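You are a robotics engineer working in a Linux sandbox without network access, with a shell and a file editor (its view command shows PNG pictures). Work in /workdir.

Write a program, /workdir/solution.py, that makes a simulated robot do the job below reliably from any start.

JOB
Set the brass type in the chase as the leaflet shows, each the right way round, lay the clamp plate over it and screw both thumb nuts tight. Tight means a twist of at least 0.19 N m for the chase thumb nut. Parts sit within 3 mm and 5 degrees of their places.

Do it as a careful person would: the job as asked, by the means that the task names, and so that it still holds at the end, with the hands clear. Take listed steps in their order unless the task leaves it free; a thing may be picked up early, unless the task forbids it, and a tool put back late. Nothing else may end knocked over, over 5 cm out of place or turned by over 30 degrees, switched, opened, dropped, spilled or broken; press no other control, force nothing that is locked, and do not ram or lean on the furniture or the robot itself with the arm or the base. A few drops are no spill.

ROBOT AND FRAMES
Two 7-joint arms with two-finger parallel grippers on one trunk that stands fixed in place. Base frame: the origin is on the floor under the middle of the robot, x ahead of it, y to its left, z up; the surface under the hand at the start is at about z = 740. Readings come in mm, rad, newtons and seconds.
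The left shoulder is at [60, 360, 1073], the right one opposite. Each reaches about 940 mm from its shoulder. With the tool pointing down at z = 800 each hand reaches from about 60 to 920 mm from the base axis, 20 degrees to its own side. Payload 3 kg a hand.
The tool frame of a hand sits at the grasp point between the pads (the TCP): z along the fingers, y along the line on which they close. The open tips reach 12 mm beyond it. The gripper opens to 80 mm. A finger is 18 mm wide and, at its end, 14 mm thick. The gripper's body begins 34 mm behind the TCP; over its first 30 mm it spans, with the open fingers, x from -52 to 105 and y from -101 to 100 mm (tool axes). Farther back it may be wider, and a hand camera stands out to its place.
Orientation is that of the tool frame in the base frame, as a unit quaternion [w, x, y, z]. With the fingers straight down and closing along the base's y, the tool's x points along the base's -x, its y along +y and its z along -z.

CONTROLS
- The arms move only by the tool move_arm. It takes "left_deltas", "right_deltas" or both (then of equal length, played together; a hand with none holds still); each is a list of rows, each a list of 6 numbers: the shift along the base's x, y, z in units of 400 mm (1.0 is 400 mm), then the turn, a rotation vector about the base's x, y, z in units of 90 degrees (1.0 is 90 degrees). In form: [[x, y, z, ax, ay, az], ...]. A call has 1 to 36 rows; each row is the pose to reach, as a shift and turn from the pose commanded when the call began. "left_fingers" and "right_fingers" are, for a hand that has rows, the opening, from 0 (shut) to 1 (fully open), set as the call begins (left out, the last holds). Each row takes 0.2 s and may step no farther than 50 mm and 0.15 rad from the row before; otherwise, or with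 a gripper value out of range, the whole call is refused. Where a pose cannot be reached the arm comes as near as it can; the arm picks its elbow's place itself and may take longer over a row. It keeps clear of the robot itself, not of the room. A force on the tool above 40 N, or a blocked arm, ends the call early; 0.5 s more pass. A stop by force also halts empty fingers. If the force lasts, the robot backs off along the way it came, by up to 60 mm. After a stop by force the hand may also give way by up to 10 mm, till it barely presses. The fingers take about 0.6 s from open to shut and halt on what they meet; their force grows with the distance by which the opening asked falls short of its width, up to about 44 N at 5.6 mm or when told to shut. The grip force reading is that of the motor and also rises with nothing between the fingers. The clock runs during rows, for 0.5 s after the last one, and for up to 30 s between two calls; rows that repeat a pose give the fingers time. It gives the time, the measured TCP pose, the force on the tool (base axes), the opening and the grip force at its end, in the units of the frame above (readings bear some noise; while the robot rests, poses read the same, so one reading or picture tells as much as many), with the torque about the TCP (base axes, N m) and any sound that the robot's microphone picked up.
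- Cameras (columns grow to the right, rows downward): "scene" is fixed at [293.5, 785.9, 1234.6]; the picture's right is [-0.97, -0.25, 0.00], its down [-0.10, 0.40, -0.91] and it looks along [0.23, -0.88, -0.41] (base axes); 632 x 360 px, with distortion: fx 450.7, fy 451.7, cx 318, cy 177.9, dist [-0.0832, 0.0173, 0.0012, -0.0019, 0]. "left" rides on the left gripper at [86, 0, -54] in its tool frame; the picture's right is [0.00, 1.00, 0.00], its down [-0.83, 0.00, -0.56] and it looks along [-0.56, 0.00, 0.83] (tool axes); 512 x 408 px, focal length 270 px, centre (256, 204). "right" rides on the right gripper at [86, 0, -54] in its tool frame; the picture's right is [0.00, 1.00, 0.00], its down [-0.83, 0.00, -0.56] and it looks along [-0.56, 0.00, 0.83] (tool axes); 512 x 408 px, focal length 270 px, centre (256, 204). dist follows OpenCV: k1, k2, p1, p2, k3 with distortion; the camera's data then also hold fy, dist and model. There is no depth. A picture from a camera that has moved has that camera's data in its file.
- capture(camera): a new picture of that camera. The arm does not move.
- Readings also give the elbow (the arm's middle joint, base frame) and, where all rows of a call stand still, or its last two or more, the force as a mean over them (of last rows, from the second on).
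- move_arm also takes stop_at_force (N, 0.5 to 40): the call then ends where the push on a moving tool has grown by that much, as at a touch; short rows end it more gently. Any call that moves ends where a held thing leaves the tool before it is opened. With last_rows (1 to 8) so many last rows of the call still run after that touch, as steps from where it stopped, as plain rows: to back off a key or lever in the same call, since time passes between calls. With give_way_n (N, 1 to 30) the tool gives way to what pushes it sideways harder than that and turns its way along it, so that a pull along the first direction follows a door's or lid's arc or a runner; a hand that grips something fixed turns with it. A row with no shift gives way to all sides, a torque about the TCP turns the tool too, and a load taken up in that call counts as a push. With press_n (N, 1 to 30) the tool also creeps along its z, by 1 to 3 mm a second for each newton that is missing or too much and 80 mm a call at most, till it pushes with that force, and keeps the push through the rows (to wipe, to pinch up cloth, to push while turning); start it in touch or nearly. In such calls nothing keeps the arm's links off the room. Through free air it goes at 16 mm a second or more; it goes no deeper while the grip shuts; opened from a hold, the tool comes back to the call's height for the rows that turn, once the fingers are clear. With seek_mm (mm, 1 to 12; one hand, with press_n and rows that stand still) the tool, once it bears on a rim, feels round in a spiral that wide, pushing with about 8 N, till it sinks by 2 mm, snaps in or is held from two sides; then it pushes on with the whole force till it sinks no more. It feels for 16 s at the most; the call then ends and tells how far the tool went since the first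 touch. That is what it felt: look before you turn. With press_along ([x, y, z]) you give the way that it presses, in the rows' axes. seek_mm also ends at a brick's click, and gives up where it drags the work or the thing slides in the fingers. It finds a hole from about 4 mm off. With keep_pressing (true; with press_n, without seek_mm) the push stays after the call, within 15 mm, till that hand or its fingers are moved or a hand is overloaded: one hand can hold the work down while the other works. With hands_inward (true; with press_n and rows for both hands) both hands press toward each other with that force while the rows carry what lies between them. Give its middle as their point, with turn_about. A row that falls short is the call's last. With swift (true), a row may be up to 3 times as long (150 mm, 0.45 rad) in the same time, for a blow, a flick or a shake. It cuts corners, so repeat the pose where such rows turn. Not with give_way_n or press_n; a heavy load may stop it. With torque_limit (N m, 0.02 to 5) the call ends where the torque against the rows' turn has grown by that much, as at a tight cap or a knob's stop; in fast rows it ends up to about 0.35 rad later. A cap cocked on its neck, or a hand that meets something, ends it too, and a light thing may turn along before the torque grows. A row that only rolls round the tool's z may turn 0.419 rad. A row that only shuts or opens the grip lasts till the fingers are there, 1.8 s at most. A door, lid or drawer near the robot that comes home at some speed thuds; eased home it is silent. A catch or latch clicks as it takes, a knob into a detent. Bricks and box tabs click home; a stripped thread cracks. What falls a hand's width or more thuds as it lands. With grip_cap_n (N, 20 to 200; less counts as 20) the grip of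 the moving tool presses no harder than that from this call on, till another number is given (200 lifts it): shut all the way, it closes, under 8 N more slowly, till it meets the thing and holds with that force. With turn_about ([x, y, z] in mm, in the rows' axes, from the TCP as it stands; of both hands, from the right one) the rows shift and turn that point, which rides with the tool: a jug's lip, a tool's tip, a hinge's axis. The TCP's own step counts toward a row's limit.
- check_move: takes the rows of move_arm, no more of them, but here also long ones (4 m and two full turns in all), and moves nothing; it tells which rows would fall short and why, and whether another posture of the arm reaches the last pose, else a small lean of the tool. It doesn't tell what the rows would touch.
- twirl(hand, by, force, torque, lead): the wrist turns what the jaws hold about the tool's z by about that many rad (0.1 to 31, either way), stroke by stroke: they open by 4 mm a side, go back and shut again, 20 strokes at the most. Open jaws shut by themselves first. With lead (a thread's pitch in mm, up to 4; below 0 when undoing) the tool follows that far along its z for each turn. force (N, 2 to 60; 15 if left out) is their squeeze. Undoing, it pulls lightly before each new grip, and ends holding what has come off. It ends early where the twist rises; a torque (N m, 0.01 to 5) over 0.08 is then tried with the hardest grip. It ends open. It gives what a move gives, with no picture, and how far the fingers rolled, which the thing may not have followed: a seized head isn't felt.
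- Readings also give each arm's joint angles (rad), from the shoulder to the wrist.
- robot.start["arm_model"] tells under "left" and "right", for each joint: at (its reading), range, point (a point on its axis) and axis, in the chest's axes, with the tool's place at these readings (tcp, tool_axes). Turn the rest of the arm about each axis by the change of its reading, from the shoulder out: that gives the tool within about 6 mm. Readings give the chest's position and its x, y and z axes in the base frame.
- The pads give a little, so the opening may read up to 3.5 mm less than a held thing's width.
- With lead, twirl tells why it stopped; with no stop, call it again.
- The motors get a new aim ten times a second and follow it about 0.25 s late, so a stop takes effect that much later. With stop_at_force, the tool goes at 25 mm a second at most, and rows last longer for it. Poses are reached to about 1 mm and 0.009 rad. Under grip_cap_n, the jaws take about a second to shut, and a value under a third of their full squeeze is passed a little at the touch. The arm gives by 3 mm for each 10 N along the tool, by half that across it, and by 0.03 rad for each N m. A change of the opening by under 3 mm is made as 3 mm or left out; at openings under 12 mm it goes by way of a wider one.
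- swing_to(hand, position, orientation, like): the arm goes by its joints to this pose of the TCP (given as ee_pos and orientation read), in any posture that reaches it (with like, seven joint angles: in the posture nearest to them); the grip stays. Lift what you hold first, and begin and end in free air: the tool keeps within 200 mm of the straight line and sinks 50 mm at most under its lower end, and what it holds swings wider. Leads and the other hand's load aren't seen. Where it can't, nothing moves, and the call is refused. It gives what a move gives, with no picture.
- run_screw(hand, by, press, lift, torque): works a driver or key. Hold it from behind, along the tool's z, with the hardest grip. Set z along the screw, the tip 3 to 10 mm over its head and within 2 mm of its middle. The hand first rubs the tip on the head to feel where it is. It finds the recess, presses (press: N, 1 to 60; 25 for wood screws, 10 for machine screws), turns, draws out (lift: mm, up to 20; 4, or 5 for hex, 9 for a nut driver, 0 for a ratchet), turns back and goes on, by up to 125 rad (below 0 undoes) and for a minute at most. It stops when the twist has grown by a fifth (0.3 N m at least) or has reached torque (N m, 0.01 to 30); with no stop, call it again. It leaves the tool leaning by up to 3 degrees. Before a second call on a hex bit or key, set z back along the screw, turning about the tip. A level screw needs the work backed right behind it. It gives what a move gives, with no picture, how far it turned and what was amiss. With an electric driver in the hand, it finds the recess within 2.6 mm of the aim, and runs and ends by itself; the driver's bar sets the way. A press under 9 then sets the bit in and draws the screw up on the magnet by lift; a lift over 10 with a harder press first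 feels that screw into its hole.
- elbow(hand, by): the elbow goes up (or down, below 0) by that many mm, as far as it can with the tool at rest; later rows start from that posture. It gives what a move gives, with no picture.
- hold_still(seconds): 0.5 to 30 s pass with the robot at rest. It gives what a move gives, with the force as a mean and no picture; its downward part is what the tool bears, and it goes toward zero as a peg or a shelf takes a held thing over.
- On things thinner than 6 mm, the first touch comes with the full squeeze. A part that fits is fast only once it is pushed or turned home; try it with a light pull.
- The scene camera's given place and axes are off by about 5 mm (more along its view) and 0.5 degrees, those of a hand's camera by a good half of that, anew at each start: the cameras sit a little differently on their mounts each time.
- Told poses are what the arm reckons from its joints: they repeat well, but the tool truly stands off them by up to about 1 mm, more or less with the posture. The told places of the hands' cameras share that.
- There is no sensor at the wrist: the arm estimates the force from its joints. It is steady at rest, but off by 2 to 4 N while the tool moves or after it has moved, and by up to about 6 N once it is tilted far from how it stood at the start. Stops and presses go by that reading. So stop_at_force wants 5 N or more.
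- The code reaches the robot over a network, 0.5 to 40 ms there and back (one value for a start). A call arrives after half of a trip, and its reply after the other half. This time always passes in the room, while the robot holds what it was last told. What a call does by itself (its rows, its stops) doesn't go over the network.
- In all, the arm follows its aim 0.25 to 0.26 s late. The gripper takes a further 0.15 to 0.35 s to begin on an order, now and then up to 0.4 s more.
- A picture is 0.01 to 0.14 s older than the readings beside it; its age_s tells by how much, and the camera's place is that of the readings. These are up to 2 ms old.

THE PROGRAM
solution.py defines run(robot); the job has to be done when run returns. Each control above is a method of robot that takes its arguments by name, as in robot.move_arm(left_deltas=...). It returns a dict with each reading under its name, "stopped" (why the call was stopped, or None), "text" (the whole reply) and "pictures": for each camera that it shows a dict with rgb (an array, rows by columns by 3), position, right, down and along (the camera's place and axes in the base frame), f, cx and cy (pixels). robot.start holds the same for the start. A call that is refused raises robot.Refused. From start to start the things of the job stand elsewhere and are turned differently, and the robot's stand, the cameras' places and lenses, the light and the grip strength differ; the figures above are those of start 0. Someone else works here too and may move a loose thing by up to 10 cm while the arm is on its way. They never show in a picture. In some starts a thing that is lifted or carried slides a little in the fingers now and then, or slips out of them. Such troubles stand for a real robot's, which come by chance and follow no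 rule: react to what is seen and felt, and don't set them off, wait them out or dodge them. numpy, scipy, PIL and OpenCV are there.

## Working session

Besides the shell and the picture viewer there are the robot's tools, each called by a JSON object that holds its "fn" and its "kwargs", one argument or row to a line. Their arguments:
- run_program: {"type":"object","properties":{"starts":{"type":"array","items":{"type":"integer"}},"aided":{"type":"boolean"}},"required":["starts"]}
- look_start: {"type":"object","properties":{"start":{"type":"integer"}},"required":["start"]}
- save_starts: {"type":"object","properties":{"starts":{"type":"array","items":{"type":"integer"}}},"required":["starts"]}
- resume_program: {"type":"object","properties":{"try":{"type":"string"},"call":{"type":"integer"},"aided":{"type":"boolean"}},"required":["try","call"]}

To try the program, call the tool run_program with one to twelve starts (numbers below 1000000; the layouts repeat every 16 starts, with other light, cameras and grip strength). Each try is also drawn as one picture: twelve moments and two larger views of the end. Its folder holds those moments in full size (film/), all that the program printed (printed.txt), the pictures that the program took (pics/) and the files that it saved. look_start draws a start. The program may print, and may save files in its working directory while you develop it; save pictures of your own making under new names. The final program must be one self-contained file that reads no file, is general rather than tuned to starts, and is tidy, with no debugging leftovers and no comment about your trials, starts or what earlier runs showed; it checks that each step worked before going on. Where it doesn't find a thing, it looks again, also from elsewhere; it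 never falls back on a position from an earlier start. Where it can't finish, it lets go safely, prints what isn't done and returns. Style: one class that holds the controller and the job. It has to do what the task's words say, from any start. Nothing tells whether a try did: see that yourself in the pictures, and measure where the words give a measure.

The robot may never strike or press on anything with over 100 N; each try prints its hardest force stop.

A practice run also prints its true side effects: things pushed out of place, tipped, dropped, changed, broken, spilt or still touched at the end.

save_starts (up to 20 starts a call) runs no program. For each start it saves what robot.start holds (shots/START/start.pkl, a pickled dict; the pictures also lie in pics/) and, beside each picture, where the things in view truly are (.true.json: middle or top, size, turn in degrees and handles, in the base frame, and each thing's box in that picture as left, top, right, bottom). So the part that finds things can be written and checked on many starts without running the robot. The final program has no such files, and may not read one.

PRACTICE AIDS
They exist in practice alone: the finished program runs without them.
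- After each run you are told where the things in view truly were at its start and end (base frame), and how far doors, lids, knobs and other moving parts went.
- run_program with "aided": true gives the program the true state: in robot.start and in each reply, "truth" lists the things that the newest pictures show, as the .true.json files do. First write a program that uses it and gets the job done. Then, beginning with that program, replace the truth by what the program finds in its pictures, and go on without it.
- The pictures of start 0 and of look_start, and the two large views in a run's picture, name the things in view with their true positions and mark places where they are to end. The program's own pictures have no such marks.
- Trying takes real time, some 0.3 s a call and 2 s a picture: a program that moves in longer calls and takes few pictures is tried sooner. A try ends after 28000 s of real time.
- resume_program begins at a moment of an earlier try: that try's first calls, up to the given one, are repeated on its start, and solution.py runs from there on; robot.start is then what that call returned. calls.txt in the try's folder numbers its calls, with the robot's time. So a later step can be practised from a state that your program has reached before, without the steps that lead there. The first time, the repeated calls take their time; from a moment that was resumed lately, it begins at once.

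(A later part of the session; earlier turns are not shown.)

```bash
cd /workdir && cat build.sh && cat src/a_head.py | cut -c1-200 && cat src/b_vision.py
```

```text
#!/bin/bash
cd /workdir
cat src/a_head.py src/b_vision.py src/c_job.py > solution.py
if [ "$1" != final ]; then echo "TEST = ${1:-None}" >> solution.py; cat src/d_debug.py >> solution.py; fi
python3 -m py_compile solution.py && wc -l solution.py
"""Set the brass type in the chase, lay the clamp plate over it and screw both thumb nuts tight.

Lengths are in mm, angles in rad, and poses are 4 x 4 matrices. A part's frame lies in the middle
of its underside, with x along the row of type, y away from the chase's red stripe and z up.
"""
from functools import partial
from itertools import islice, product
from types import SimpleNamespace

import cv2
import numpy as np
from numpy.linalg import inv, norm
from scipy.spatial import KDTree
from scipy.spatial.transform import Rotation

# The parts. ROW is the leaflet's order, from the chase's +x end on, with every face upright.
ROW = ("sprig", "T", "E", "A", "tea")
WIDTH = {"sprig": 25.8, "T": 18.8, "E": 16.8, "A": 20.8, "tea": 23.8, "N": 22.4, "S": 15.0}
FACE = 23.1  # height of a piece of type
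FLOOR, WALL, POCKET = 10.0, 14.5, 54.6  # the chase's pocket: floor, top of its wall, half length
SEAT, STUD, STUD_TIP = 15.8, 78.0, 29.0  # underside of the clamped plate; place and top of a stud
LEAD = 1.0  # of the studs' thread
TIGHT = 0.19  # N m
TABLE = 740.0  # roughly; each hand measures it on the chase

# The faces of the type as seen from above: outlines in tenths of a mm, parted by ";".
GLYPHS = {
    "sprig": """
        -110,72 -111,69 -75,22 -7,14 -5,-24 -8,-26 -36,6 -107,18 -112,17 -112,14 -76,-34 -8,-41 -6,-44
        -6,-89 -4,-92 6,-91 7,-67 10,-64 73,-58 77,-56 112,-13 112,-8 107,-6 41,-16 33,-19 8,-47 7,-13
        10,-10 77,-2 109,39 112,47 70,43 36,37 11,8 8,7 8,36 23,57 24,65 5,92 -4,91 -24,65 -24,60 -6,37
        -7,30 -10,31 -37,62""",
    "T": """
        -72,93 -75,87 -78,31 -74,27 -68,27 -63,30 -54,54 -40,72 -22,78 -18,78 -16,74 -16,-67 -23,-76
        -48,-80 -52,-85 -50,-91 -46,-94 50,-93 52,-88 50,-80 24,-76 19,-73 16,-67 16,75 18,78 24,78
        42,72 54,56 64,30 74,27 78,31 74,91 70,94""",
    "E": """
        -54,92 -58,42 -54,38 -46,38 -40,59 -29,74 -8,80 14,80 16,78 17,11 15,8 -4,7 -11,10 -20,18 -24,40
        -33,40 -36,35 -34,-38 -30,-40 -25,-38 -21,-22 -12,-8 0,-6 15,-6 17,-10 16,-64 13,-76 8,-79
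        -11,-80 -30,-76 -40,-70 -48,-58 -56,-29 -66,-27 -68,-37 -64,-92 66,-92 68,-89 66,-82 47,-76
        42,-66 41,22 43,70 50,78 66,81 68,84 68,91 31,94""",
    "A": """
        6,43 12,35 28,-10 28,-14 24,-16 -11,-16 -15,-13 ; -6,93 -13,80 -65,-68 -72,-77 -86,-80 -89,-85
        -88,-91 -84,-94 -18,-94 -14,-90 -14,-82 -17,-80 -30,-77 -34,-71 -33,-61 -22,-34 -18,-31 31,-31
        36,-34 40,-45 43,-65 38,-74 21,-81 20,-91 24,-93 85,-93 89,-88 88,-80 72,-74 59,-57 6,89 2,94""",
    "tea": """
        16,7 20,8 38,-6 29,-8 18,-6 15,-2 ; -14,6 -14,-2 -18,-6 -37,-7 -42,-4 -22,9 -18,10 ; 98,71 92,75
        58,75 54,80 54,90 49,94 28,92 25,88 25,78 22,75 -19,75 -22,78 -23,89 -26,93 -48,94 -52,90 -53,78
        -56,75 -94,74 -98,70 -98,55 -95,50 -56,50 -53,46 -50,34 -41,30 -54,20 -97,5 -104,0 -103,-6
        -92,-19 -88,-21 -76,-20 -70,-31 -54,-34 -57,-38 -86,-63 -90,-68 -88,-76 -75,-86 -68,-85 -50,-68
        -23,-48 -21,-44 -22,-34 -19,-33 -14,-38 -15,-78 -10,-87 0,-93 31,-94 36,-87 40,-74 36,-70 19,-68
        15,-64 15,-36 21,-32 26,-34 28,-45 36,-56 62,-80 72,-86 80,-86 86,-82 94,-74 92,-66 66,-46
        58,-34 62,-32 72,-32 78,-21 88,-22 93,-20 102,-9 103,-2 97,3 56,18 45,26 42,30 54,34 54,44 58,49
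        90,48 98,50 100,56""",
    "N": """
        -95,91 -95,81 -77,78 -66,70 -66,-88 -64,-92 -50,-93 -43,-84 49,68 53,64 52,-67 44,-75 21,-78
        18,-81 18,-88 23,-92 95,-89 96,-82 94,-78 72,-74 68,-70 66,-64 66,66 68,72 74,78 94,80 96,84
        94,92 29,92 -49,-35 -53,-32 -53,65 -51,72 -46,77 -27,80 -25,84 -25,90 -29,94 -86,93""",
    "S": """
        -50,92 -52,89 -52,44 -49,33 -42,33 -38,35 -30,59 -22,70 -2,79 12,79 22,74 29,64 30,49 27,39
        19,29 0,19 -34,5 -52,-12 -60,-32 -58,-58 -52,-72 -38,-86 -16,-94 12,-93 37,-84 42,-85 49,-93
        56,-92 60,-88 59,-28 55,-23 50,-23 44,-26 42,-42 36,-58 26,-70 14,-77 -8,-79 -16,-76 -26,-67
        -32,-54 -30,-39 -22,-27 -6,-16 30,-1 38,4 48,17 56,37 55,56 50,71 39,84 30,90 18,94 -8,93 -30,84
        -36,85 -42,92""",
}


# ---------------------------------------------------------------------------------- geometry

def pose(xyz=(0, 0, 0), turn=(0, 0, 0)):
    T = np.eye(4)
    T[:3, :3] = Rotation.from_rotvec(turn).as_matrix()
    T[:3, 3] = xyz
    return T


def flat(x=0.0, y=0.0, z=0.0, yaw=0.0):
    return pose((x, y, z), (0, 0, yaw))


def upright(x=0.0, y=0.0, z=0.0, yaw=0.0, pitch=0.0):
    """A tool pose with the fingers down; a pitch above 0 swings them away from the camera."""
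    return flat(x, y, z, yaw) @ pose(turn=(0, np.pi - pitch, 0))


def raised(T, by):
    return flat(z=by) @ T


def backed(T, by):
    """A tool pose moved upward as steeply as it can be without moving toward either finger."""
    up = (0, 0, 1) - T[:3, 1] * T[2, 1]
    return pose(by * up / norm(up)) @ T


def yaw_of(T):
    return np.arctan2(-T[0, 1], T[1, 1])


def tilt_of(T):
    return np.arccos(np.clip(T[2, 2], -1, 1))


def turn_of(T):
    return Rotation.from_matrix(T[:3, :3]).as_rotvec()


def wrap(angle):
    return (angle + np.pi) % (2 * np.pi) - np.pi


def apart(A, B):
    return norm(A[:2, 3] - B[:2, 3])


def carry(T, points):
    return np.asarray(points, float) @ T[:3, :3].T + T[:3, 3]


def corners(box):
    return np.array(list(product(box[0:2], box[2:4], box[4:6])), float)


def grid(x0, x1, y0, y1, step, z=0.0):
    x, y = np.meshgrid(np.linspace(x0, x1, round((x1 - x0) / step) + 1),
                       np.linspace(y0, y1, round((y1 - y0) / step) + 1))
    return np.stack([x, y, np.full_like(x, z)], -1)


def fingers(opening):
    """The two fingers as boxes (x0, x1, y0, y1, z0, z1) in the tool frame."""
    w = opening / 2
    return [(-9, 9, w, w + 14, -9, 12), (-11, 11, w + 2, w + 28, -34, -9),
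            (-9, 9, -w - 14, -w, -9, 12), (-11, 11, -w - 28, -w - 2, -34, -9)]


PALM = [(-25, 25, -102, 102, -60, -34), (-34, 34, -104, 104, -100, -60),  # the gripper's body
        (-53, -20, -35, 35, -100, -43), (20, 108, -22, 22, -100, -45),  # its back, and the camera
        (-70, 110, -105, 105, -220, -100)]  # the wrist
MOUNT = np.array([[0, -0.8268, -0.5625, 86.0], [1, 0, 0, 0], [0, -0.5625, 0.8268, -54.3],
                  [0, 0, 0, 1]])  # a hand camera (right, down, along) in the tool frame
SHEET = pose((0, 0, 19.3), (np.radians(62), 0, 0))  # the leaflet's page, from its long red stripe
PAGE = (-310, 110, -18, 280, -2, 0)

BOXES = {kind: [(-w / 2, w / 2, -15, 15, 0, 5.5), (-w / 2, w / 2, -11, 11, 5.5, FACE)]
         for kind, w in WIDTH.items()}
BOXES["nut"] = [(-12, 12, -12, 12, 0, 11)]
BOXES["plate"] = [(-96, 96, -24, 24, 0, 6)]
BOXES["rest"] = [(-70, 70, -30, 30, 0, 8), (-70, -58, -30, 30, 0, 18), (58, 70, -30, 30, 0, 18)]
BOXES["chase"] = [(-110, 110, -45, 45, 0, FLOOR), (-60, 60, -21, 21, 0, WALL),
                  (-90, 90, -16, 16, 0, 15.5), (75, 81, -3, 3, 0, STUD_TIP),
                  (-81, -75, -3, 3, 0, STUD_TIP)]
TOPS = {kind: np.vstack([grid(*box[:4], 4, box[5]).reshape(-1, 3) for box in boxes])
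        for kind, boxes in BOXES.items()}
TOPS["leaflet"] = carry(SHEET, grid(*PAGE[:4], 8).reshape(-1, 3))
SOLIDS = {kind: [corners(box) for box in BOXES[kind]] for kind in WIDTH}  # brass, in convex parts
SOLIDS["nut"] = [np.array([(r * np.cos(a), r * np.sin(a), z) for a in np.arange(16) * np.pi / 8
                           for z in heights]) for r, heights in ((13, (3, 11)), (7, (0, 3)))]


def middle_of(kind):
    return flat(z=15 if kind in WIDTH else 5)


def lowest(T, kind):
    return carry(T, np.vstack(SOLIDS.get(kind, [corners(BOXES[kind][0])])))[:, 2].min()


def gap(tool, boxes, points):
    """The least distance from boxes that ride on the tool to any of the points."""
    local = carry(inv(tool), points[norm(points - tool[:3, 3], axis=1) < 300])
    return min(norm(np.maximum(np.maximum(box[0::2] - local, local - box[1::2]), 0), axis=1)
               .min(initial=100.0) for box in boxes)


# ------------------------------------------------------------------------------- edge models
# An edge is a row: point (3), direction (3), way out of its face (3), change of colour that way
# (3), whether the wall below must be seen (1) or hidden (-1), and the radius of its rounding.

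DARKER, LESS_RED, LESS_BRASS = (-0.33, -0.34, -0.33), (-1, 0.7, 0.3), (-0.3, -0.3, 1)
LESS_GREY, LESS_BRIGHT = (-0.5, 0, -0.5), (-0.8, -0.2, 0)


def rim(x0, x1, y0, y1, z, change, wall=0, hollow=False, radius=0.0):
    rows = []
    ends = np.array([(x0, y0, z), (x1, y0, z), (x1, y1, z), (x0, y1, z)], float)
    ends = ends[::-1] if hollow else ends
    for a, b in zip(ends, np.roll(ends, -1, 0)):
        length = norm(b - a)
        d = (b - a) / length
        for s in np.linspace(1.5, length - 1.5, int(np.clip(length, 6, 20 + length / 3))):
            rows.append([*(a + s * d), *d, d[1], -d[0], 0, *change, wall, radius])
    return np.array(rows)


def ring(x, r, z, change, count, wall=0, hollow=False):
    a = np.arange(count) * 2 * np.pi / count
    s = -1 if hollow else 1
    return np.array([[x + r * u, r * v, z, -s * v, s * u, 0, s * u, s * v, 0, *change, wall, 0]
                     for u, v in zip(np.cos(a), np.sin(a))])


def moved(T, edges):
    turned = (edges[:, 3:9].reshape(-1, 3) @ T[:3, :3].T).reshape(-1, 6)
    return np.hstack([carry(T, edges[:, :3]), turned, edges[:, 9:]])


def outline(box):
    """The edges at which a brass box's side faces stand out against what lies behind."""
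    sides = []
    for k in range(4):
        T = flat(yaw=k * np.pi / 2) @ pose(turn=(np.pi / 2, 0, 0))
        local = carry(inv(T), corners(box))
        (x0, y0, _), (x1, y1, z) = local.min(0), local.max(0)
        sides.append(moved(T, rim(x0, x1, y0, y1, z, LESS_BRASS, wall=-1)))
    return np.vstack(sides)


def wheel(r, bottom, top):
    """The edges of a round brass thing."""
    lower = ring(0, r, bottom, LESS_BRASS, 60)
    lower[:, 6:9] = 0, 0, -1
    return np.vstack([lower, ring(0, r, top, LESS_BRIGHT, 60, wall=1),
                      ring(0, r, top, LESS_BRASS, 60, wall=-1)])


EDGES = {kind: outline(BOXES[kind][0]) for kind in WIDTH}
EDGES["nut"] = np.vstack([wheel(12.85, 3, 11), ring(0, 3.13, 11, LESS_BRIGHT, 30, hollow=True)])
EDGES["plate"] = np.vstack([rim(-96, 96, -24, 24, 6, LESS_GREY),
                            rim(-54.8, 54.8, -11.8, 11.8, 6, LESS_GREY, hollow=True)]
                           + [ring(x, 3.7, 6, LESS_GREY, 20, hollow=True) for x in (-STUD, STUD)])
EDGES["base"] = np.vstack([rim(-100.1, 100.1, -42.1, -33.9, 10.2, LESS_RED),
                           rim(-108.6, 108.6, -43.6, 43.6, 8.6, LESS_RED, wall=-1, radius=1.4)])
EDGES["chase"] = np.vstack([EDGES["base"], rim(-60, 60, -21, 21, WALL, DARKER, wall=1),
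                            rim(-POCKET, POCKET, -15.6, 15.6, WALL, DARKER, wall=1, hollow=True),
                            rim(66.1, 89.9, -15.9, 15.9, 15.5, DARKER, wall=1),
                            rim(-89.9, -66.1, -15.9, 15.9, 15.5, DARKER, wall=1)])
EDGES["leaflet"] = moved(SHEET, np.vstack([rim(*PAGE[:4], 0, LESS_BRIGHT),
                                           rim(-77.5, 77.5, -3.1, 3.1, 0, LESS_RED)]))
REACHES = {**dict.fromkeys(WIDTH, (2, 1.5)), "nut": (5, 3, 2), "plate": (6, 3, 2, 1.5)}  # pixels


def draw_face(outlines):
    """A face as a picture of 12 pixels a mm."""
    image = np.zeros((289, 337), np.uint8)
    parts = [np.array([point.split(",") for point in part.split()], float) * 1.2 + (168, 144)
             for part in outlines.split(";")]
    cv2.fillPoly(image, [(part * 16).round().astype(np.int32) for part in parts], 255, shift=4)
    return image.astype(np.float32) / 255


FACES = {kind: draw_face(outlines) for kind, outlines in GLYPHS.items()}


# ------------------------------------------------------------------------------------ vision

def make_view(picture, opening, fix):
    """A hand camera's picture with its pose, even colours and masks of what is hidden in it."""
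    told = np.eye(4)
    told[:3, :3] = Rotation.from_matrix(
        np.array([picture["right"], picture["down"], picture["along"]]).T).as_matrix()
    told[:3, 3] = picture["position"]
    rgb = picture["rgb"].astype(np.float32)
    colours = rgb[::4, ::4].reshape(-1, 3)
    r, g, b = colours.T
    teal = (g > 1.18 * r) & (b > 1.08 * r) & (g > 30)
    if teal.sum() > 300:
        rgb *= np.float32([80, 115, 110]) / np.median(colours[teal], 0)
    view = SimpleNamespace(told=told, eye=told @ fix, rgb=rgb, f=picture["f"],
                           centre=np.array([picture["cx"], picture["cy"]]) - 0.5,
                           free=np.zeros(rgb.shape[:2], np.uint8))
    view.free[4:-4, 4:-4] = 1
    view = without(view, told @ inv(MOUNT), fingers(opening))
    view.past_fingers = view.free
    return view


def pixels(view, points):
    """Where points, given in the camera's frame, lie in the picture."""
    return points[..., :2] / np.maximum(points[..., 2:], 1.0) * view.f + view.centre


def sample(image, at, how=cv2.INTER_LINEAR):
    at = np.atleast_3d(at[None] if at.ndim == 2 else at).astype(np.float32)
    return cv2.remap(image, at[..., 0], at[..., 1], how)


def inside(mask, at):
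    return sample(mask, at, cv2.INTER_NEAREST).reshape(at.shape[:-1]) > 0


def in_sight(view, T):
    point = (inv(view.eye) @ T)[None, :3, 3]
    return point[0, 2] > 20 and inside(view.free, pixels(view, point))[0]


def flatten(view, image, T, points):
    """The picture as it falls on points of the frame T."""
    return sample(image, pixels(view, carry(inv(view.eye) @ T, points)))


def without(view, T, boxes, margin=1.0):
    """The view with these boxes of the frame T masked out."""
    view = SimpleNamespace(**{**vars(view), "free": view.free.copy()})
    for box in boxes:
        grown = corners(np.add(box, (-margin, margin) * 3))
        lines = np.linspace(grown[:, None], grown[None], 12).reshape(-1, 3)
        points = carry(inv(view.eye) @ T, lines)
        if (points[:, 2] > 15).any():
            at = pixels(view, points[points[:, 2] > 15]).round().astype(np.int32)
            cv2.fillConvexPoly(view.free, cv2.convexHull(at), 0)
    return view


def find_edges(view, M, edges, reach):
    """Seek the edges of a thing at M (camera frame) within reach pixels of where they are due.

    Gives a function that tells, for another M, by how many pixels each edge is missed, and the
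    number of edges that should be seen.
    """
    P = carry(M, edges[:, :3])
    along, out = edges[:, 3:6] @ M[:3, :3].T, edges[:, 6:9] @ M[:3, :3].T
    across = np.cross(along, P)
    across /= norm(across, axis=1, keepdims=True)
    across *= np.where((across * out).sum(1, keepdims=True) < 0, -1, 1)
    P += across * edges[:, 13:]
    back = -P / norm(P, axis=1, keepdims=True)
    wall, facing = edges[:, 12], (back * out).sum(1)
    due = ((P[:, 2] > 20) & ((back * np.cross(out, along)).sum(1) > 0.15)
           & np.where(wall > 0, facing > 0.25, (wall == 0) | (facing < -0.08))
           & inside(view.free, pixels(view, P)))
    if not due.any():
        return lambda M: np.zeros(0), 0
    P, normal = P[due], across[due, :2] / norm(across[due, :2], axis=1, keepdims=True)
    at, steps = pixels(view, P), np.arange(-reach - 1, reach + 1.01, 0.25)
    line = at[:, None] + normal[:, None] * steps[:, None]
    aside = normal[:, None, ::-1] * (0.8, -0.8)
    colours = sum(sample(view.rgb, line + k * aside, cv2.INTER_CUBIC) for k in (-1, 0, 1)) / 3
    profile = (colours * edges[due, None, 9:12]).sum(2)
    slope = profile[:, 6:] - profile[:, :-6]
    k = slope[:, 1:-1].argmax(1) + 1
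    a, b, c = (slope[np.arange(len(k)), k + i] for i in (-1, 0, 1))
    offset = steps[k + 3] + 0.125 * (a - c) / np.minimum(a - 2 * b + c, -1e-6)
    found = (b > 4) & (b >= a) & (b >= c)
    own, at, normal = carry(inv(M), P[found]), (at + normal * offset[:, None])[found], normal[found]
    return lambda M: ((pixels(view, carry(M, own)) - at) * normal).sum(1), int(due.sum())


def stencil(kind, points, blur):
    return sample(cv2.GaussianBlur(FACES[kind], (0, 0), blur * 12), points[..., :2] * 12 + (168, 144))


def compare_face(view, M, kind):
    """A function that tells, for poses near M (camera frame), how the picture differs from a face."""
    points = grid(-14, 14, -12, 12, 0.4, FACE)
    at = pixels(view, carry(M, [(0, 0, FACE), (1, 0, FACE), (0, 1, FACE)]))
    spread = grid(-3.2, 3.2, -3.2, 3.2, 0.4)[..., :2] @ (at[1:] - at[0])
    lens = np.exp(-(spread ** 2).sum(-1) / (2 * 0.9 ** 2)).astype(np.float32)
    sharp = stencil(kind, points, 0.15)
    due = ((cv2.GaussianBlur(sharp, (0, 0), 3) > 0.1) & (abs(points[..., 1]) < 10.6)
           & (abs(points[..., 0]) < WIDTH[kind] / 2 - 0.4))
    seen = due & inside(view.past_fingers, pixels(view, carry(M, points)))
    if seen.sum() < 0.6 * due.sum():
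        return lambda M: np.full(1, 2.0)
    points, wanted = points[seen], cv2.filter2D(sharp, -1, lens)[seen]
    red = np.ascontiguousarray(view.rgb[..., 0])

    def even(values):
        return (values - values.mean()) / (values.std() + 1e-3)

    return lambda M: even(sample(red, pixels(view, carry(M, points)), cv2.INTER_CUBIC)[0]) - even(wanted)


def solve(misfit, x, sigma, rounds=3):
    """Least squares that shrugs off misfits well over 1; sigma is the spread expected of x."""
    steps = np.diag(np.where(sigma > 0.24, 0.1, 0.002))
    for _ in range(rounds):
        r = misfit(x)
        J = np.stack([(misfit(x + d) - misfit(x - d)) / (2 * d.sum()) for d in steps], 1) * sigma
        w = 1 / (1 + r ** 2)
        x = x - sigma * np.linalg.solve(J.T @ (J * w[:, None]) + np.eye(len(x)),
                                        J.T @ (w * r) + x / sigma)
    return x


def fit(view, kind, T, sigma, reaches=(2, 1.5)):
    """Refine the pose T of a thing by its edges and its face; sigma: 3 shifts and 3 turns.

    Gives the pose and a score up to 1: how like the face it is, or the share of its edges seen.
    """
    sigma = np.array(sigma, float)
    loose = np.flatnonzero(sigma)
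    before, after = inv(view.eye) @ T @ middle_of(kind), inv(middle_of(kind))

    def place(x):
        change = np.zeros(6)
        change[loose] = x
        return before @ pose(change[:3], change[3:]) @ after

    x = np.zeros(len(loose))
    if kind in WIDTH:
        face = compare_face(view, place(x), kind)
        x = solve(lambda x: face(place(x)) / 1.2, x, sigma[loose], rounds=5)
    for reach in reaches:
        edges, due = find_edges(view, place(x), EDGES[kind], reach)
        face = compare_face(view, place(x), kind) if kind in WIDTH else lambda M: np.zeros(0)

        def misfit(x):
            M = place(x)
            return np.concatenate([edges(M) / (reach / 3), face(M) / 1.2])

        x = solve(misfit, x, sigma[loose])
    M = place(x)
    if kind in WIDTH:
        return view.eye @ M, 1 - np.mean(face(M) ** 2) / 2
    return view.eye @ M, (abs(edges(M)) < (1.4 if kind == "nut" else 0.8)).sum() / max(due, 30)


def calibrate(views, chase):
    """From views of the chase all round: how the camera sits on its mount, the chase, a score."""
    def place(x):
        C, fix = chase @ flat(*x[6:10]), pose(x[:3], x[3:6])
        return [inv(view.told @ fix @ pose(e[:3], e[3:])) @ C
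                for view, e in zip(views, x[10:].reshape(-1, 6))]

    sigma = np.array([2.5] * 3 + [0.006] * 3 + [5, 5, 5, 0.05]
                     + ([0.25] * 3 + [0.0007] * 3) * len(views))
    x = np.zeros(len(sigma))
    for reach in (14, 8, 4, 3, 2, 1.5):
        model = EDGES["base" if reach > 3 else "chase"]
        found = [find_edges(view, M, model, reach) for view, M in zip(views, place(x))]

        def misses(x):
            return np.concatenate([edges(M) for (edges, _), M in zip(found, place(x))])

        x = solve(lambda x: misses(x) / (reach / 3), x, sigma)
    score = (abs(misses(x)) < 0.8).sum() / max(sum(due for _, due in found), 100)
    return pose(x[:3], x[3:6]), chase @ flat(*x[6:10]), score


def make_template(kind):
    """What a thing's top looks like, as a picture, its mm per pixel and its height."""
    if kind in WIDTH:
        half = (WIDTH[kind] / 2 - 0.5) // 0.75 * 0.75
        return stencil(kind, grid(-half, half, -10.5, 10.5, 0.75), 0.7), 0.75, FACE
    if kind == "nut":
        r = norm(grid(-15, 15, -15, 15, 0.75), axis=2)
        return cv2.GaussianBlur(np.float32((r < 13) & (r > 3.1)), (0, 0), 1.2), 0.75, 11
    x, y, _ = np.moveaxis(abs(grid(-105, 105, -33, 33, 3)), 2, 0)
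    frame = (x < 96) & (y < 24) & ((x > 55) | (y > 12))
    return cv2.GaussianBlur(np.float32(frame), (0, 0), 0.8), 3, 6


TEMPLATES = {kind: make_template(kind) for kind in (*WIDTH, "nut", "plate")}


def match(view, kind, poses, reach):
    """The best place for a thing's top within reach mm of these poses, and its likeness."""
    template, step, top = TEMPLATES[kind]
    n = round(reach / step)
    y, x = (np.array(template.shape) // 2 + n) * step
    points = grid(-x, x, -y, y, step, top)
    image = view.rgb[..., ::2].min(2) if kind == "plate" else view.rgb[..., 0]
    image = (image - 70) * view.past_fingers
    grain = np.float32(np.indices(points.shape[:2]).sum(0) % 2 * 6)  # so that no patch is blank
    best = poses[0], -1.0
    for T in poses:
        scores = cv2.matchTemplate(flatten(view, image, T, points) + grain, template,
                                   cv2.TM_CCOEFF_NORMED)
        _, score, _, (i, j) = cv2.minMaxLoc(scores)
        if score > best[1]:
            best = T @ flat((i - n) * step, (j - n) * step), score
    return best


def all_round(T, step, span=360):
    return [T @ flat(yaw=yaw) for yaw in np.radians(np.arange(0, span, step))]


WORKSPACE = grid(200, 1100, -650, 650, 2)


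def red_stripes(view, z, length):
    """Both poses, on the plane z, of each red stripe that has about this length there."""
    r, g, b = np.moveaxis(view.rgb, 2, 0)
    red = np.float32((r > 1.9 * g) & (r > 1.9 * b) & (r > 50)) * view.free
    mask = np.uint8(flatten(view, red, flat(z=z), WORKSPACE) > 0.4)
    for contour in cv2.findContours(mask, cv2.RETR_EXTERNAL, cv2.CHAIN_APPROX_SIMPLE)[0]:
        middle, size, angle = cv2.minAreaRect(contour)
        if abs(2 * max(size) / length - 1) < 0.09 and 2 * min(size) < 25:
            x, y = WORKSPACE[0, 0, :2] + 2 * np.array(middle)
            yield from all_round(flat(x, y, z, np.radians(angle + 90 * (size[1] > size[0]))), 180)


def brass(view):
    """How surely each pixel shows brass, from 0 to 1."""
    r, g, b = np.moveaxis(view.rgb, 2, 0)
    yellow = (g - b - np.maximum(0.7 * (r - g), 1.2 * (g - r))) / (g + 20)
    return np.clip((yellow - 0.13) / 0.1, 0, 1) * view.free


def brass_spots(view, z):
    """The places on the plane z where something small and brassy is seen."""
    near = cv2.GaussianBlur(flatten(view, brass(view), flat(z=z), WORKSPACE), (0, 0), 3)
    peaks = ((near >= cv2.dilate(near, np.ones((9, 9), np.uint8))) & (near > 0.3)
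             & (near > 1.5 * cv2.GaussianBlur(near, (0, 0), 9)))
    return WORKSPACE[peaks][:, :2]


def name_brass(view, T):
    """Which piece of type or nut stands near T: its kind, pose and score."""
    nut, likeness = match(view, "nut", [T], 10)
    if likeness > 0.7:
        nut, score = fit(view, "nut", nut, (2, 2, 0, 0, 0, 0), (3, 2))
        if score > 0.75:
            return "nut", nut, (likeness + score) / 2
    turns = all_round(T, 10)
    rough = sorted(((kind, *match(view, kind, turns, 9)) for kind in WIDTH), key=lambda m: -m[2])
    fitted = [(kind, *fit(view, kind, guess, (2, 2, 0, 0, 0, 0.15), (1.5,)))
              for kind, guess, _ in rough[:3]]
    return max(fitted, key=lambda f: f[2])


def find_plate(view, table):
    """The likeliest pose of the plate, which may lie on its rest or anyhow, and its score."""
    eye, along = view.eye[:3, 3], view.eye[:3, 2]
    below = eye + along * (table + 18 - eye[2]) / along[2]
    T, _ = match(view, "plate", all_round(flat(*below), 5, 180), 270)
    reaches = (8, 6, 4, 2, 1.5)
    best = fit(view, "plate", T, (5, 5, 6, 0, 0, 0.06), reaches)
    for rise, roll in product((0, -15, 15), (0, -0.3, 0.3)):
        if best[1] < 0.85:
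            guess = flat(*(T[:3, 3] - eye) * rise / (T[2, 3] - eye[2])) @ T @ pose(turn=(roll, 0, 0))
            other = fit(view, "plate", guess, (5, 5, 8, 0.2, 0.1, 0.06), reaches)
            best = other if other[1] > best[1] + 0.03 else best
    return best


def shadow(view, solids, at):
    """How far the pixels at are covered by convex solids, given in the camera's frame."""
    depth = -np.inf
    for solid in solids:
        points = pixels(view, solid)
        hull = points[cv2.convexHull(np.float32(points), returnPoints=False).ravel()]
        inward = (np.roll(hull, -1, 0) - hull)[:, ::-1] * (-1, 1)
        inward /= norm(inward, axis=1, keepdims=True)
        depth = np.maximum(depth, (at @ inward.T - (hull * inward).sum(1)).min(1))
    return np.clip(0.5 + depth / 5, 0, 1)


def fit_fallen(views, kind, near):
    """The pose of a brass thing that lies any way up near a point, by its outline in the views.

    Gives the pose and a score up to 1: how well the outlines agree.
    """
    masks = [brass(view) for view in views]
    spots = np.vstack([grid(-24, 24, -24, 24, 3, z).reshape(-1, 3) for z in range(-9, 30, 3)]) + near
    votes = sum(sample(cv2.GaussianBlur(mask, (0, 0), 12), pixels(view, carry(inv(view.eye), spots)))
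                for view, mask in zip(views, masks))
    centre, middle = spots[votes.argmax()], flat(z=0.7 * middle_of(kind)[2, 3] + 2 * (kind == "nut"))
    patches = []
    for view, mask in zip(views, masks):
        at = pixels(view, carry(inv(view.eye), centre)) + grid(-45, 45, -45, 45, 2.5)[..., :2]
        at = at[inside(view.free, at)]
        if len(at):
            patches.append((view, inv(view.eye), at, sample(cv2.GaussianBlur(mask, (0, 0), 1.5), at)[0]))
    solids = [carry(inv(middle), solid) for solid in SOLIDS[kind]]

    def misfit(T):
        return np.concatenate([shadow(view, [carry(back @ T, solid) for solid in solids], at) - seen
                               for view, back, at, seen in patches])

    def refine(T):
        x = solve(lambda x: misfit(T @ pose(x[:3], x[3:])), np.zeros(6),
                  np.array([3, 3, 3, 0.2, 0.2, 0.2]), rounds=7)
        return T @ pose(x[:3], x[3:])

    def best(poses, count):
        return sorted(poses, key=lambda T: norm(misfit(T)))[:count]

    seeds = best([pose(centre, turn) for turn in Rotation.random(200, random_state=0).as_rotvec()], 3)
    T, = best(map(refine, seeds), 1)
    sides = [T @ pose(turn=turn) for turn in Rotation.create_group("O").as_rotvec()]
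    T, = best(map(refine, best(sides, 24)[::2]), 1)
    area = sum(seen.sum() for *_, seen in patches)
    return T @ inv(middle), 1 - norm(misfit(T)) ** 2 / max(area, 50)
```

```bash
cd /workdir && sed -n 1,430p src/c_job.py
```

```text
# --------------------------------------------------------------------------------------- job

HANDS = {"right": 1, "left": -1}  # the way to which each wrist's range of turn lies
DOWN = upright()
STROKE = np.radians(36)  # a nut is turned this far to either side, so the fingers miss the type
CARRY = 42.0  # height of a carried thing's underside
TIP_RANGE = np.radians([-48, 30])  # how far the hand can be pitched with its fingers at the table
NUDGES = [(0, 0), (0, 0.5), (0, -0.5), (0.8, 0), (-0.8, 0), (0.6, 0.9), (0.6, -0.9), (1.5, 0), (-1.5, 0)]


def kind_of(name):
    return name.split()[0]


def slot(kind):
    """Where a piece goes in the chase, so that the row stands in the middle of the pocket."""
    widths, k = [WIDTH[other] + 0.15 for other in ROW], ROW.index(kind)
    return flat((sum(widths[k + 1:]) - sum(widths[:k])) / 2, 0, FLOOR)


def grasps(kind):
    """The ways to hold a kind of thing; those that are plain can take it to its place."""
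    def way(cost, plain, width, opening, tips, x=0.0, y=0.0, yaw=0, pitch=0, spin=0):
        yaw, pitch, spin = np.radians([yaw, pitch, spin])
        tool = upright(x, y, tips + 4 + 7 * abs(np.sin(pitch)), yaw, pitch) @ flat(z=-8)
        return SimpleNamespace(cost=cost + 20 * abs(pitch), plain=plain, width=width,
                               opening=opening, tool=tool, spin=flat(yaw=spin))

    leans = (0, -10, 10, -18, 18, -25, -31, -37, -43)
    if kind == "nut":
        return [way(8 - slack / 2, pitch == 0, 26, 26 + slack, 2.5, 0, 0, 0, pitch, spin)
                for slack, pitch, spin in product((14, 7), leans, range(0, 360, 10))]
    if kind == "plate":
        return [way(abs(x) / 4 + abs(y) / 2 + tips + 2, True, 48, 62 + 1.5 * abs(y), tips, x, y,
                    yaw, pitch, spin)
                for tips, x, y, yaw, pitch, spin in product(
                    (-2, 1.5), (0, -22, 22, -44, 44), (0, -6, 6, -12, 12), (0, 180),
                    (0, -8, 8, -15, 15), (0, 180))]
    return [way(tips - slack / 2 + (yaw % 180) / 30, pitch == yaw % 180 == 0, width, width + slack,
                tips, -2 * (yaw % 180 == 0), 0, yaw, pitch)
            for slack, tips, yaw, pitch in product((13, 7), (8.5, 12.5), (0, 90, 180, 270), leans)
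            for width in [WIDTH[kind] if yaw % 180 else 22]]


def rescues(kind, T):
    """The ways to hold a piece of brass that lies anyhow at T, and how well each then rights it."""
    yaws = np.radians(np.arange(0, 360, 30 if kind == "nut" else 90))
    for yaw, pitch in product(yaws, np.radians(np.arange(-180, 180, 4))):
        across = kind != "nut" and abs(np.sin(yaw)) > 0.5
        square = upright(z=7 if kind == "nut" else 12 if across else 14.5, yaw=yaw, pitch=pitch)
        lean = tilt_of(T @ square @ DOWN)
        if lean > 0.9:
            continue
        width = 26 if kind == "nut" else WIDTH[kind] if across else 22
        left = np.degrees(abs(pitch - np.clip(pitch, *TIP_RANGE)))
        for depth, roll, slack in product((5, 2, 0, -2), (0, -10, 10, -20, 20), (14, 8)):
            skew = pose(turn=(np.radians(roll), 0, 0))
            yield SimpleNamespace(
                cost=max(left, 15) + 6 * lean + 0.7 * abs(roll) - 2 * depth - slack / 2, pitch=pitch,
                width=width, opening=width + slack + abs(roll) / 3, tool=square @ flat(z=depth - 12),
                at=T @ square @ skew @ flat(z=depth - 12))


class Typesetter:
    """Finds the parts with the hand cameras and assembles the chase, one hand at a time."""

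    def __init__(self, robot):
        self.robot = robot
        self.state = robot.start  # the latest readings
        self.hand = "right"  # the hand at work; the other one is parked
        chest = np.array(robot.start["chest position"])
        self.shoulder = {hand: chest + (60, -360 * side, 0) for hand, side in HANDS.items()}
        self.fix = {hand: np.eye(4) for hand in HANDS}  # how each camera sits off its told place
        self.offset = {hand: np.zeros(3) for hand in HANDS}  # from told tool to the camera's frame
        self.lag = np.eye(4)  # from the measured pose of the tool to the commanded one
        self.chases = {}  # the chase as each hand measures it
        self.things = {}  # name -> pose
        self.scores = {}  # name -> how well it was seen
        self.lost = {}  # kind -> where it was last
        self.placed = {}  # name -> pose in the chase
        self.held, self.in_hand = None, None  # name and pose in the tool frame
        self.nuts_seen = 0
        self.tight = set()  # the studs whose nuts are tight

    # ---- moving

    @property
    def chase(self):
        return self.chases[self.hand]

    @property
    def table(self):
        return self.chase[2, 3] if self.hand in self.chases else TABLE

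    @property
    def tool(self):
        w, *xyz = self.reading("orientation")
        return pose(self.reading("ee_pos") + self.offset[self.hand],
                    Rotation.from_quat([*xyz, w]).as_rotvec())

    @property
    def commanded(self):
        return self.tool @ self.lag

    def reading(self, name):
        return self.state[f"{self.hand}_{name}"]

    def wrist(self, hand, T):
        """The yaw in the middle of the wrist's range at T, and how far T is turned from it."""
        x, y, _ = T[:3, 3] - self.shoulder[hand]
        middle = np.arctan2(y, x) + HANDS[hand] * np.pi / 4
        return middle, wrap(yaw_of(T) - middle)

    def strain(self, hand, T):
        """0 for a pose that the arm reaches with ease, 1 and more at and past its limits."""
        x, y, z = carry(inv(T), self.shoulder[hand])
        stretch = np.hypot(np.hypot(x, y) - 88, z + 210)
        return max(0, (stretch - 660) / 55, (abs(self.wrist(hand, T)[1]) - 2.1) / 0.6)

    def route(self, stations, step=40.0, turn=0.14):
        """The poses that lead through the stations, turning the way that the wrist can go."""
        places = []
        for T in stations:
            yaw = sum(self.wrist(self.hand, T))
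            places.append(np.r_[T[:3, 3], yaw, turn_of(flat(yaw=-yaw) @ T @ DOWN)])
        poses = []
        for a, b in zip(places, places[1:]):
            d = b - a
            n = int(max(norm(d[:3]) / step, (abs(d[3]) + norm(d[4:])) / turn)) + 1
            poses += [flat(*p[:4]) @ pose(turn=p[4:]) @ DOWN for p in np.linspace(a, b, n + 1)[1:]]
        return poses

    def rows(self, poses):
        start, rows, last = self.commanded, [], np.zeros(3)
        for T in poses:
            turn = turn_of(T @ inv(start))
            if norm(last) > 1.5 and turn @ last < 0:  # past half a turn
                turn *= 1 - 2 * np.pi / norm(turn)
            rows.append(np.r_[(T[:3, 3] - start[:3, 3]) / 400, turn / (np.pi / 2)].tolist())
            last = turn
        return rows

    def move(self, *stations, step=40.0, turn=0.14, **stop):
        """Move the tool through the stations. Tells whether the stop asked for ended the move."""
        poses = self.route([self.commanded, *stations], step, turn)
        for k in range(0, len(poses), 20):
            rows = self.rows(poses[k:k + 20])
            rows += rows[-1:] * (2 if k + 20 >= len(poses) else 0)
            self.state = self.robot.move_arm(**{f"{self.hand}_deltas": rows}, **stop)
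            self.reckon(poses[k:k + 20][-1])
            if self.held and self.reading("gripper_width") < 8:
                raise RuntimeError(f"the {kind_of(self.held)} slipped out of the fingers")
            if self.state["stopped"]:
                if stop:
                    return True
                raise RuntimeError(self.state["stopped"])
        if norm(self.tool[:3, 3] - poses[-1][:3, 3]) > 8:
            raise RuntimeError(f"the {self.hand} arm fell short")
        return False

    def reckon(self, goal):
        """The joints move in small steps, so a miss is only half made up for by the next move."""
        miss = inv(self.tool) @ goal
        shift, turn = miss[:3, 3], turn_of(miss)
        arrived = norm(shift) < 4 and not self.state["stopped"]
        self.lag = pose(shift * (0.5, 0.5, 1) * arrived, turn * (norm(turn) < 0.011))

    def lift(self, by, step=8.0):
        self.move(raised(self.commanded, by), step=step)

    def feel(self, goal, step=4.0):
        """Move slowly, and stop at a touch."""
        return self.move(goal, step=step, stop_at_force=7)

    def grip(self, opening):
        self.state = self.robot.move_arm(**{f"{self.hand}_deltas": [[0.0] * 6],
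                                            f"{self.hand}_fingers": min(opening / 80, 1.0)})
        return self.reading("gripper_width")

    def can_follow(self, stations):
        rows = self.rows(self.route([self.commanded, *stations], step=300, turn=1.2))
        reply = self.robot.check_move(**{f"{self.hand}_deltas": rows})
        return "every row is in reach" in reply["text"]

    def obstacles(self, but=None):
        return np.vstack([np.zeros((0, 3))] + [carry(T, TOPS[kind_of(name)])
                                               for name, T in self.things.items()
                                               if name not in (but, self.held)])

    def room(self, T, opening, points):
        """The gap between the hand at T and these points; 0 where it would graze the table."""
        boxes = fingers(opening) + PALM
        if min(carry(T, corners(box))[:, 2].min() for box in boxes) < self.table + 1:
            return 0.0
        return gap(T, boxes, points)

    def aloft(self, T):
        """The tool pose T, raised till the hand and what it holds pass over the parts."""
        low = lowest(T @ self.in_hand, kind_of(self.held)) if self.held else T[2, 3] - 30
        return raised(T, max(0, self.table + CARRY - low))

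    def safe_way(self, start, goal):
        """Stations from start to goal: clear of the leaflet and, with brass, round other parts."""
        a, b = self.aloft(start), self.aloft(goal)
        points, opening = self.obstacles(), self.reading("gripper_width")
        ways = [[a, b]] + [[a, flat(-back) @ a, flat(-back) @ b, b] for back in (60, 120, 180)]
        if self.held and self.held != "plate":
            detours = [flat(r * np.cos(angle), r * np.sin(angle)) @ T for T, r, angle
                       in product((a, b), (70, 140), np.arange(12) * np.pi / 6)]
            ways += [[a, T, b] for T in detours if self.strain(self.hand, T) < 0.5]
            tree = KDTree(points[:, :2])

            def risk(P, Q):
                under = tree.query(np.linspace(P[:2, 3], Q[:2, 3], 40))[0] < 24
                return 10 + apart(P, Q) * (1 + 4 * under.mean())

            ways.sort(key=lambda way: sum(map(risk, way, way[1:])))
        wanted = min(12, *(self.room(T, opening, points) - 1 for T in (a, b)))
        clear = (way for way in ways
                 if all(self.room(T, opening, points) >= wanted for T in self.route(way)))
        return next(clear, ways[0]) + [goal]

    def travel(self, goal):
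        self.move(*self.safe_way(self.tool, goal), step=30.0 if self.held else 45.0)

    def park(self):
        start = self.tool
        home = upright(400, -430 * HANDS[self.hand], self.table + 260)
        self.move(*self.safe_way(start, raised(home, -120))[:-1], home, step=45.0)
        self.raise_elbow()

    def raise_elbow(self):
        self.state = self.robot.elbow(hand=self.hand, by=300)

    def use(self, hand):
        if hand != self.hand:
            self.park()
            self.hand, self.lag = hand, np.eye(4)

    # ---- looking

    def look(self):
        picture = self.robot.capture(camera=self.hand)["pictures"][self.hand]
        view = make_view(picture, self.reading("gripper_width"), self.fix[self.hand])
        self.offset[self.hand] = (view.told @ inv(MOUNT))[:3, 3] - self.reading("ee_pos")
        view.hand = self.hand
        return view

    def aim(self, hand, point, distance, yaw, pitch):
        """The tool pose from which the camera faces a point; yaw counts from the arm's line."""
        x, y, _ = point - self.shoulder[hand]
        eye = upright(*point, np.arctan2(y, x) + HANDS[hand] * np.radians(yaw), np.radians(pitch))
        eye[:3, :3] = eye[:3, :3] @ MOUNT[:3, :3]
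        return eye @ flat(z=-distance) @ inv(MOUNT)

    def look_at(self, point, distance):
        """A view of the point with whichever hand gets there, or None."""
        points = self.obstacles()
        near = sorted(HANDS, key=lambda hand: norm(point - self.shoulder[hand])
                      - 80 * (hand == self.hand))
        for (yaw, pitch), hand in product([(0, -25), (170, -25), (0, -10), (0, 5), (0, 20)], near):
            T = self.aim(hand, point, distance, yaw, pitch)
            if self.strain(hand, T) < 0.8 and self.room(T, 80, points) > 20:
                self.use(hand)
                if self.can_follow(self.safe_way(self.tool, T)):
                    self.travel(T)
                    return self.look()
        return None

    def circle(self, point, distance):
        """Views of a point from all round, as far as the hand at work gets there."""
        points = self.obstacles()
        for yaw, pitch in ((0, -25), (-70, 0), (0, 20), (75, 0), (165, -25)):
            T = self.aim(self.hand, point, distance, yaw, pitch)
            if (self.strain(self.hand, T) < 1 and self.room(T, 80, points) > 10
                    and self.can_follow(self.safe_way(self.tool, T))):
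                self.travel(T)
                yield self.look()

    def hide(self, view, names, margin=1.0):
        """The view with these things masked out."""
        for name in set(names) & set(self.things):
            if name == "leaflet":
                view = without(view, self.things[name] @ SHEET, [PAGE], 8)
            else:
                view = without(view, self.things[name], BOXES[kind_of(name)], margin)
        return view

    def survey(self):
        """Find the chase from high up, calibrate both cameras on it, then find the rest."""
        views = []
        for self.hand in HANDS:
            views.append(self.look())
            self.park()
        posts = [(380, 230, -20), (620, 270, -12), (560, -30, 0), (430, -30, -10), (640, 60, 10)]
        for hand in ("left", "right"):
            self.use(hand)
            for k, (x, y, pitch) in enumerate(posts):
                if k < 3 or "chase" not in self.things:
                    eye = upright(x, -y * HANDS[hand], TABLE + 335, 0, np.radians(pitch))
                    self.move(eye @ pose(-MOUNT[:3, 3]), step=45.0)
                    views.append(self.look())
                    self.seek_chase(views[-1])
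        if "chase" not in self.things:
            raise RuntimeError("the chase was not found")
        for view in views:
            self.seek_leaflet(view)
        for hand in ("right", "left"):
            self.use(hand)
            views += self.calibrate_hand()
        self.scores.pop("leaflet", None)
        for view in views:
            view.eye = view.told @ self.fix[view.hand]
            self.seek_leaflet(view)
        for view in views:
            self.scan(view, enough=0.76)

    def note(self, name, T, score):
        """Keep a sighting if it is the best so far, or if the thing has plainly been moved."""
        shifted = name in self.things and apart(T, self.things[name]) > 15 and score > 0.88
        if shifted or score > self.scores.get(name, 0):
            self.things[name], self.scores[name] = T, score

    def forget(self, name):
        self.lost[kind_of(name)] = self.things.pop(name)
        self.scores.pop(name, None)
        self.placed.pop(name, None)

    def seek_chase(self, view):
        for stripe in red_stripes(view, TABLE + FLOOR, 200):
            T, score = fit(view, "base", stripe @ flat(0, 38, -FLOOR), (6, 6, 3, 0, 0, 0.04),
                           (8, 4, 2, 1.5))
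            if score > 0.85 and in_sight(view, T):
                self.note("chase", T, score)

    def seek_leaflet(self, view):
        for stripe in red_stripes(view, self.table + SHEET[2, 3], 155):
            T, score = fit(view, "leaflet", raised(stripe, -SHEET[2, 3]), (6, 6, 0.5, 0, 0, 0.03),
                           (10, 6, 3, 2))
            if score > 0.75 and in_sight(view, T @ SHEET @ flat(y=30)):
                self.note("leaflet", T, score)

    def calibrate_hand(self):
        for distance in (165, 200):
            views = list(self.circle(self.things["chase"][:3, 3], distance))
            fix, chase, score = calibrate(views, self.things["chase"]) if views[2:] else (0, 0, 0)
            if score > 0.7:
                self.fix[self.hand], self.chases[self.hand] = fix, chase
                self.things["chase"] = chase
                return views
        raise RuntimeError(f"the {self.hand} camera could not be calibrated on the chase")

    def scan(self, view, enough=0.85):
        """Note the loose parts that this view shows."""
        view, table = self.hide(view, ["leaflet", *self.placed]), self.chases[view.hand][2, 3]
        raised_parts = np.vstack([carry(T, TOPS[name])[:, :2] for name, T in self.things.items()
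                                  if name in ("chase", "rest", "plate")])
        for x, y in brass_spots(view, table + 13):
            kind, T, score = name_brass(view, flat(x, y, table))
            # What fell may stand on something, and one picture doesn't tell its height.
            if score < enough or kind in self.lost and norm(raised_parts - T[:2, 3], axis=1).min() < 20:
                continue
            if kind == "nut":
                known = [name for name in self.loose("nut") if apart(T, self.things[name]) < 20]
                self.nuts_seen += not known
                self.note(known[0] if known else f"nut {self.nuts_seen}", T, score)
            elif kind not in self.placed:
                self.note(kind, T, score)
        if self.scores.get("plate", 0) < 0.93 and "plate" not in self.placed:
            T, score = find_plate(view, table)
            if score > 0.8 and all(in_sight(view, T @ flat(x)) for x in (-STUD, STUD)):
                self.note("plate", T, score)
                if "plate" not in self.lost:
                    self.things["rest"] = flat(*self.things["plate"][:2, 3], table,
                                               yaw_of(self.things["plate"]))

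    def loose(self, kind):
        return [name for name in self.things if kind_of(name) == kind and name not in self.placed]

    def missing(self, kind):
        return sum(kind_of(name) == kind for name in self.things) < (2 if kind == "nut" else 1)

    def find(self, kind):
        """The names of the loose things of a kind; what is missing is sought and stood up."""
        for _ in range(8):
            if not self.missing(kind):
                return self.loose(kind)
            self.search(kind)
        raise LookupError(f"the {kind} cannot be stood up")

    def sweep(self, last):
        """Views of the table: of one place, from all round it, and then ever farther from it."""
        spots = grid(380, 800, -330, 450, 180, last[2]).reshape(-1, 3)
        yield self.look_at(last, 240)
        yield from self.circle(last, 200)
        for spot in sorted(spots, key=lambda spot: norm(spot - last)):
            yield self.look_at(spot, 240)

    def search(self, kind):
        """Look for a missing thing from where it was last, till it is seen or has been stood up."""
        last, tried = np.r_[self.lost.get(kind, self.chase)[:2, 3], self.table + 13], []
        for view in filter(None, self.sweep(last)):
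            self.scan(view)
            if not self.missing(kind):
                return
            strays = brass_spots(self.hide_known(view), last[2]) if kind in SOLIDS else []
            for stray in sorted((np.r_[p, last[2]] for p in strays), key=lambda p: norm(p - last)):
                if (norm(stray - view.eye[:3, 3]) < 300
                        and sum(norm(stray - other) < 20 for other in tried) < 2):
                    tried.append(stray)
                    if self.study(kind, stray):
                        return
        raise LookupError(f"the {kind} was not found")

    def hide_known(self, view):
        return self.hide(view, ["leaflet", *(name for name in self.things if kind_of(name) in SOLIDS)], 3)

    def study(self, kind, point):
        """Look at stray brass from all round, and right it if it is this kind of thing, fallen."""
        views = []
        for view in self.circle(point, 160):
            self.scan(view)
            views.append(view)
            if not self.missing(kind):
                return True
        if len(views) < 2:
            return False
        T, score = fit_fallen([self.hide_known(view) for view in views], kind, point)
```

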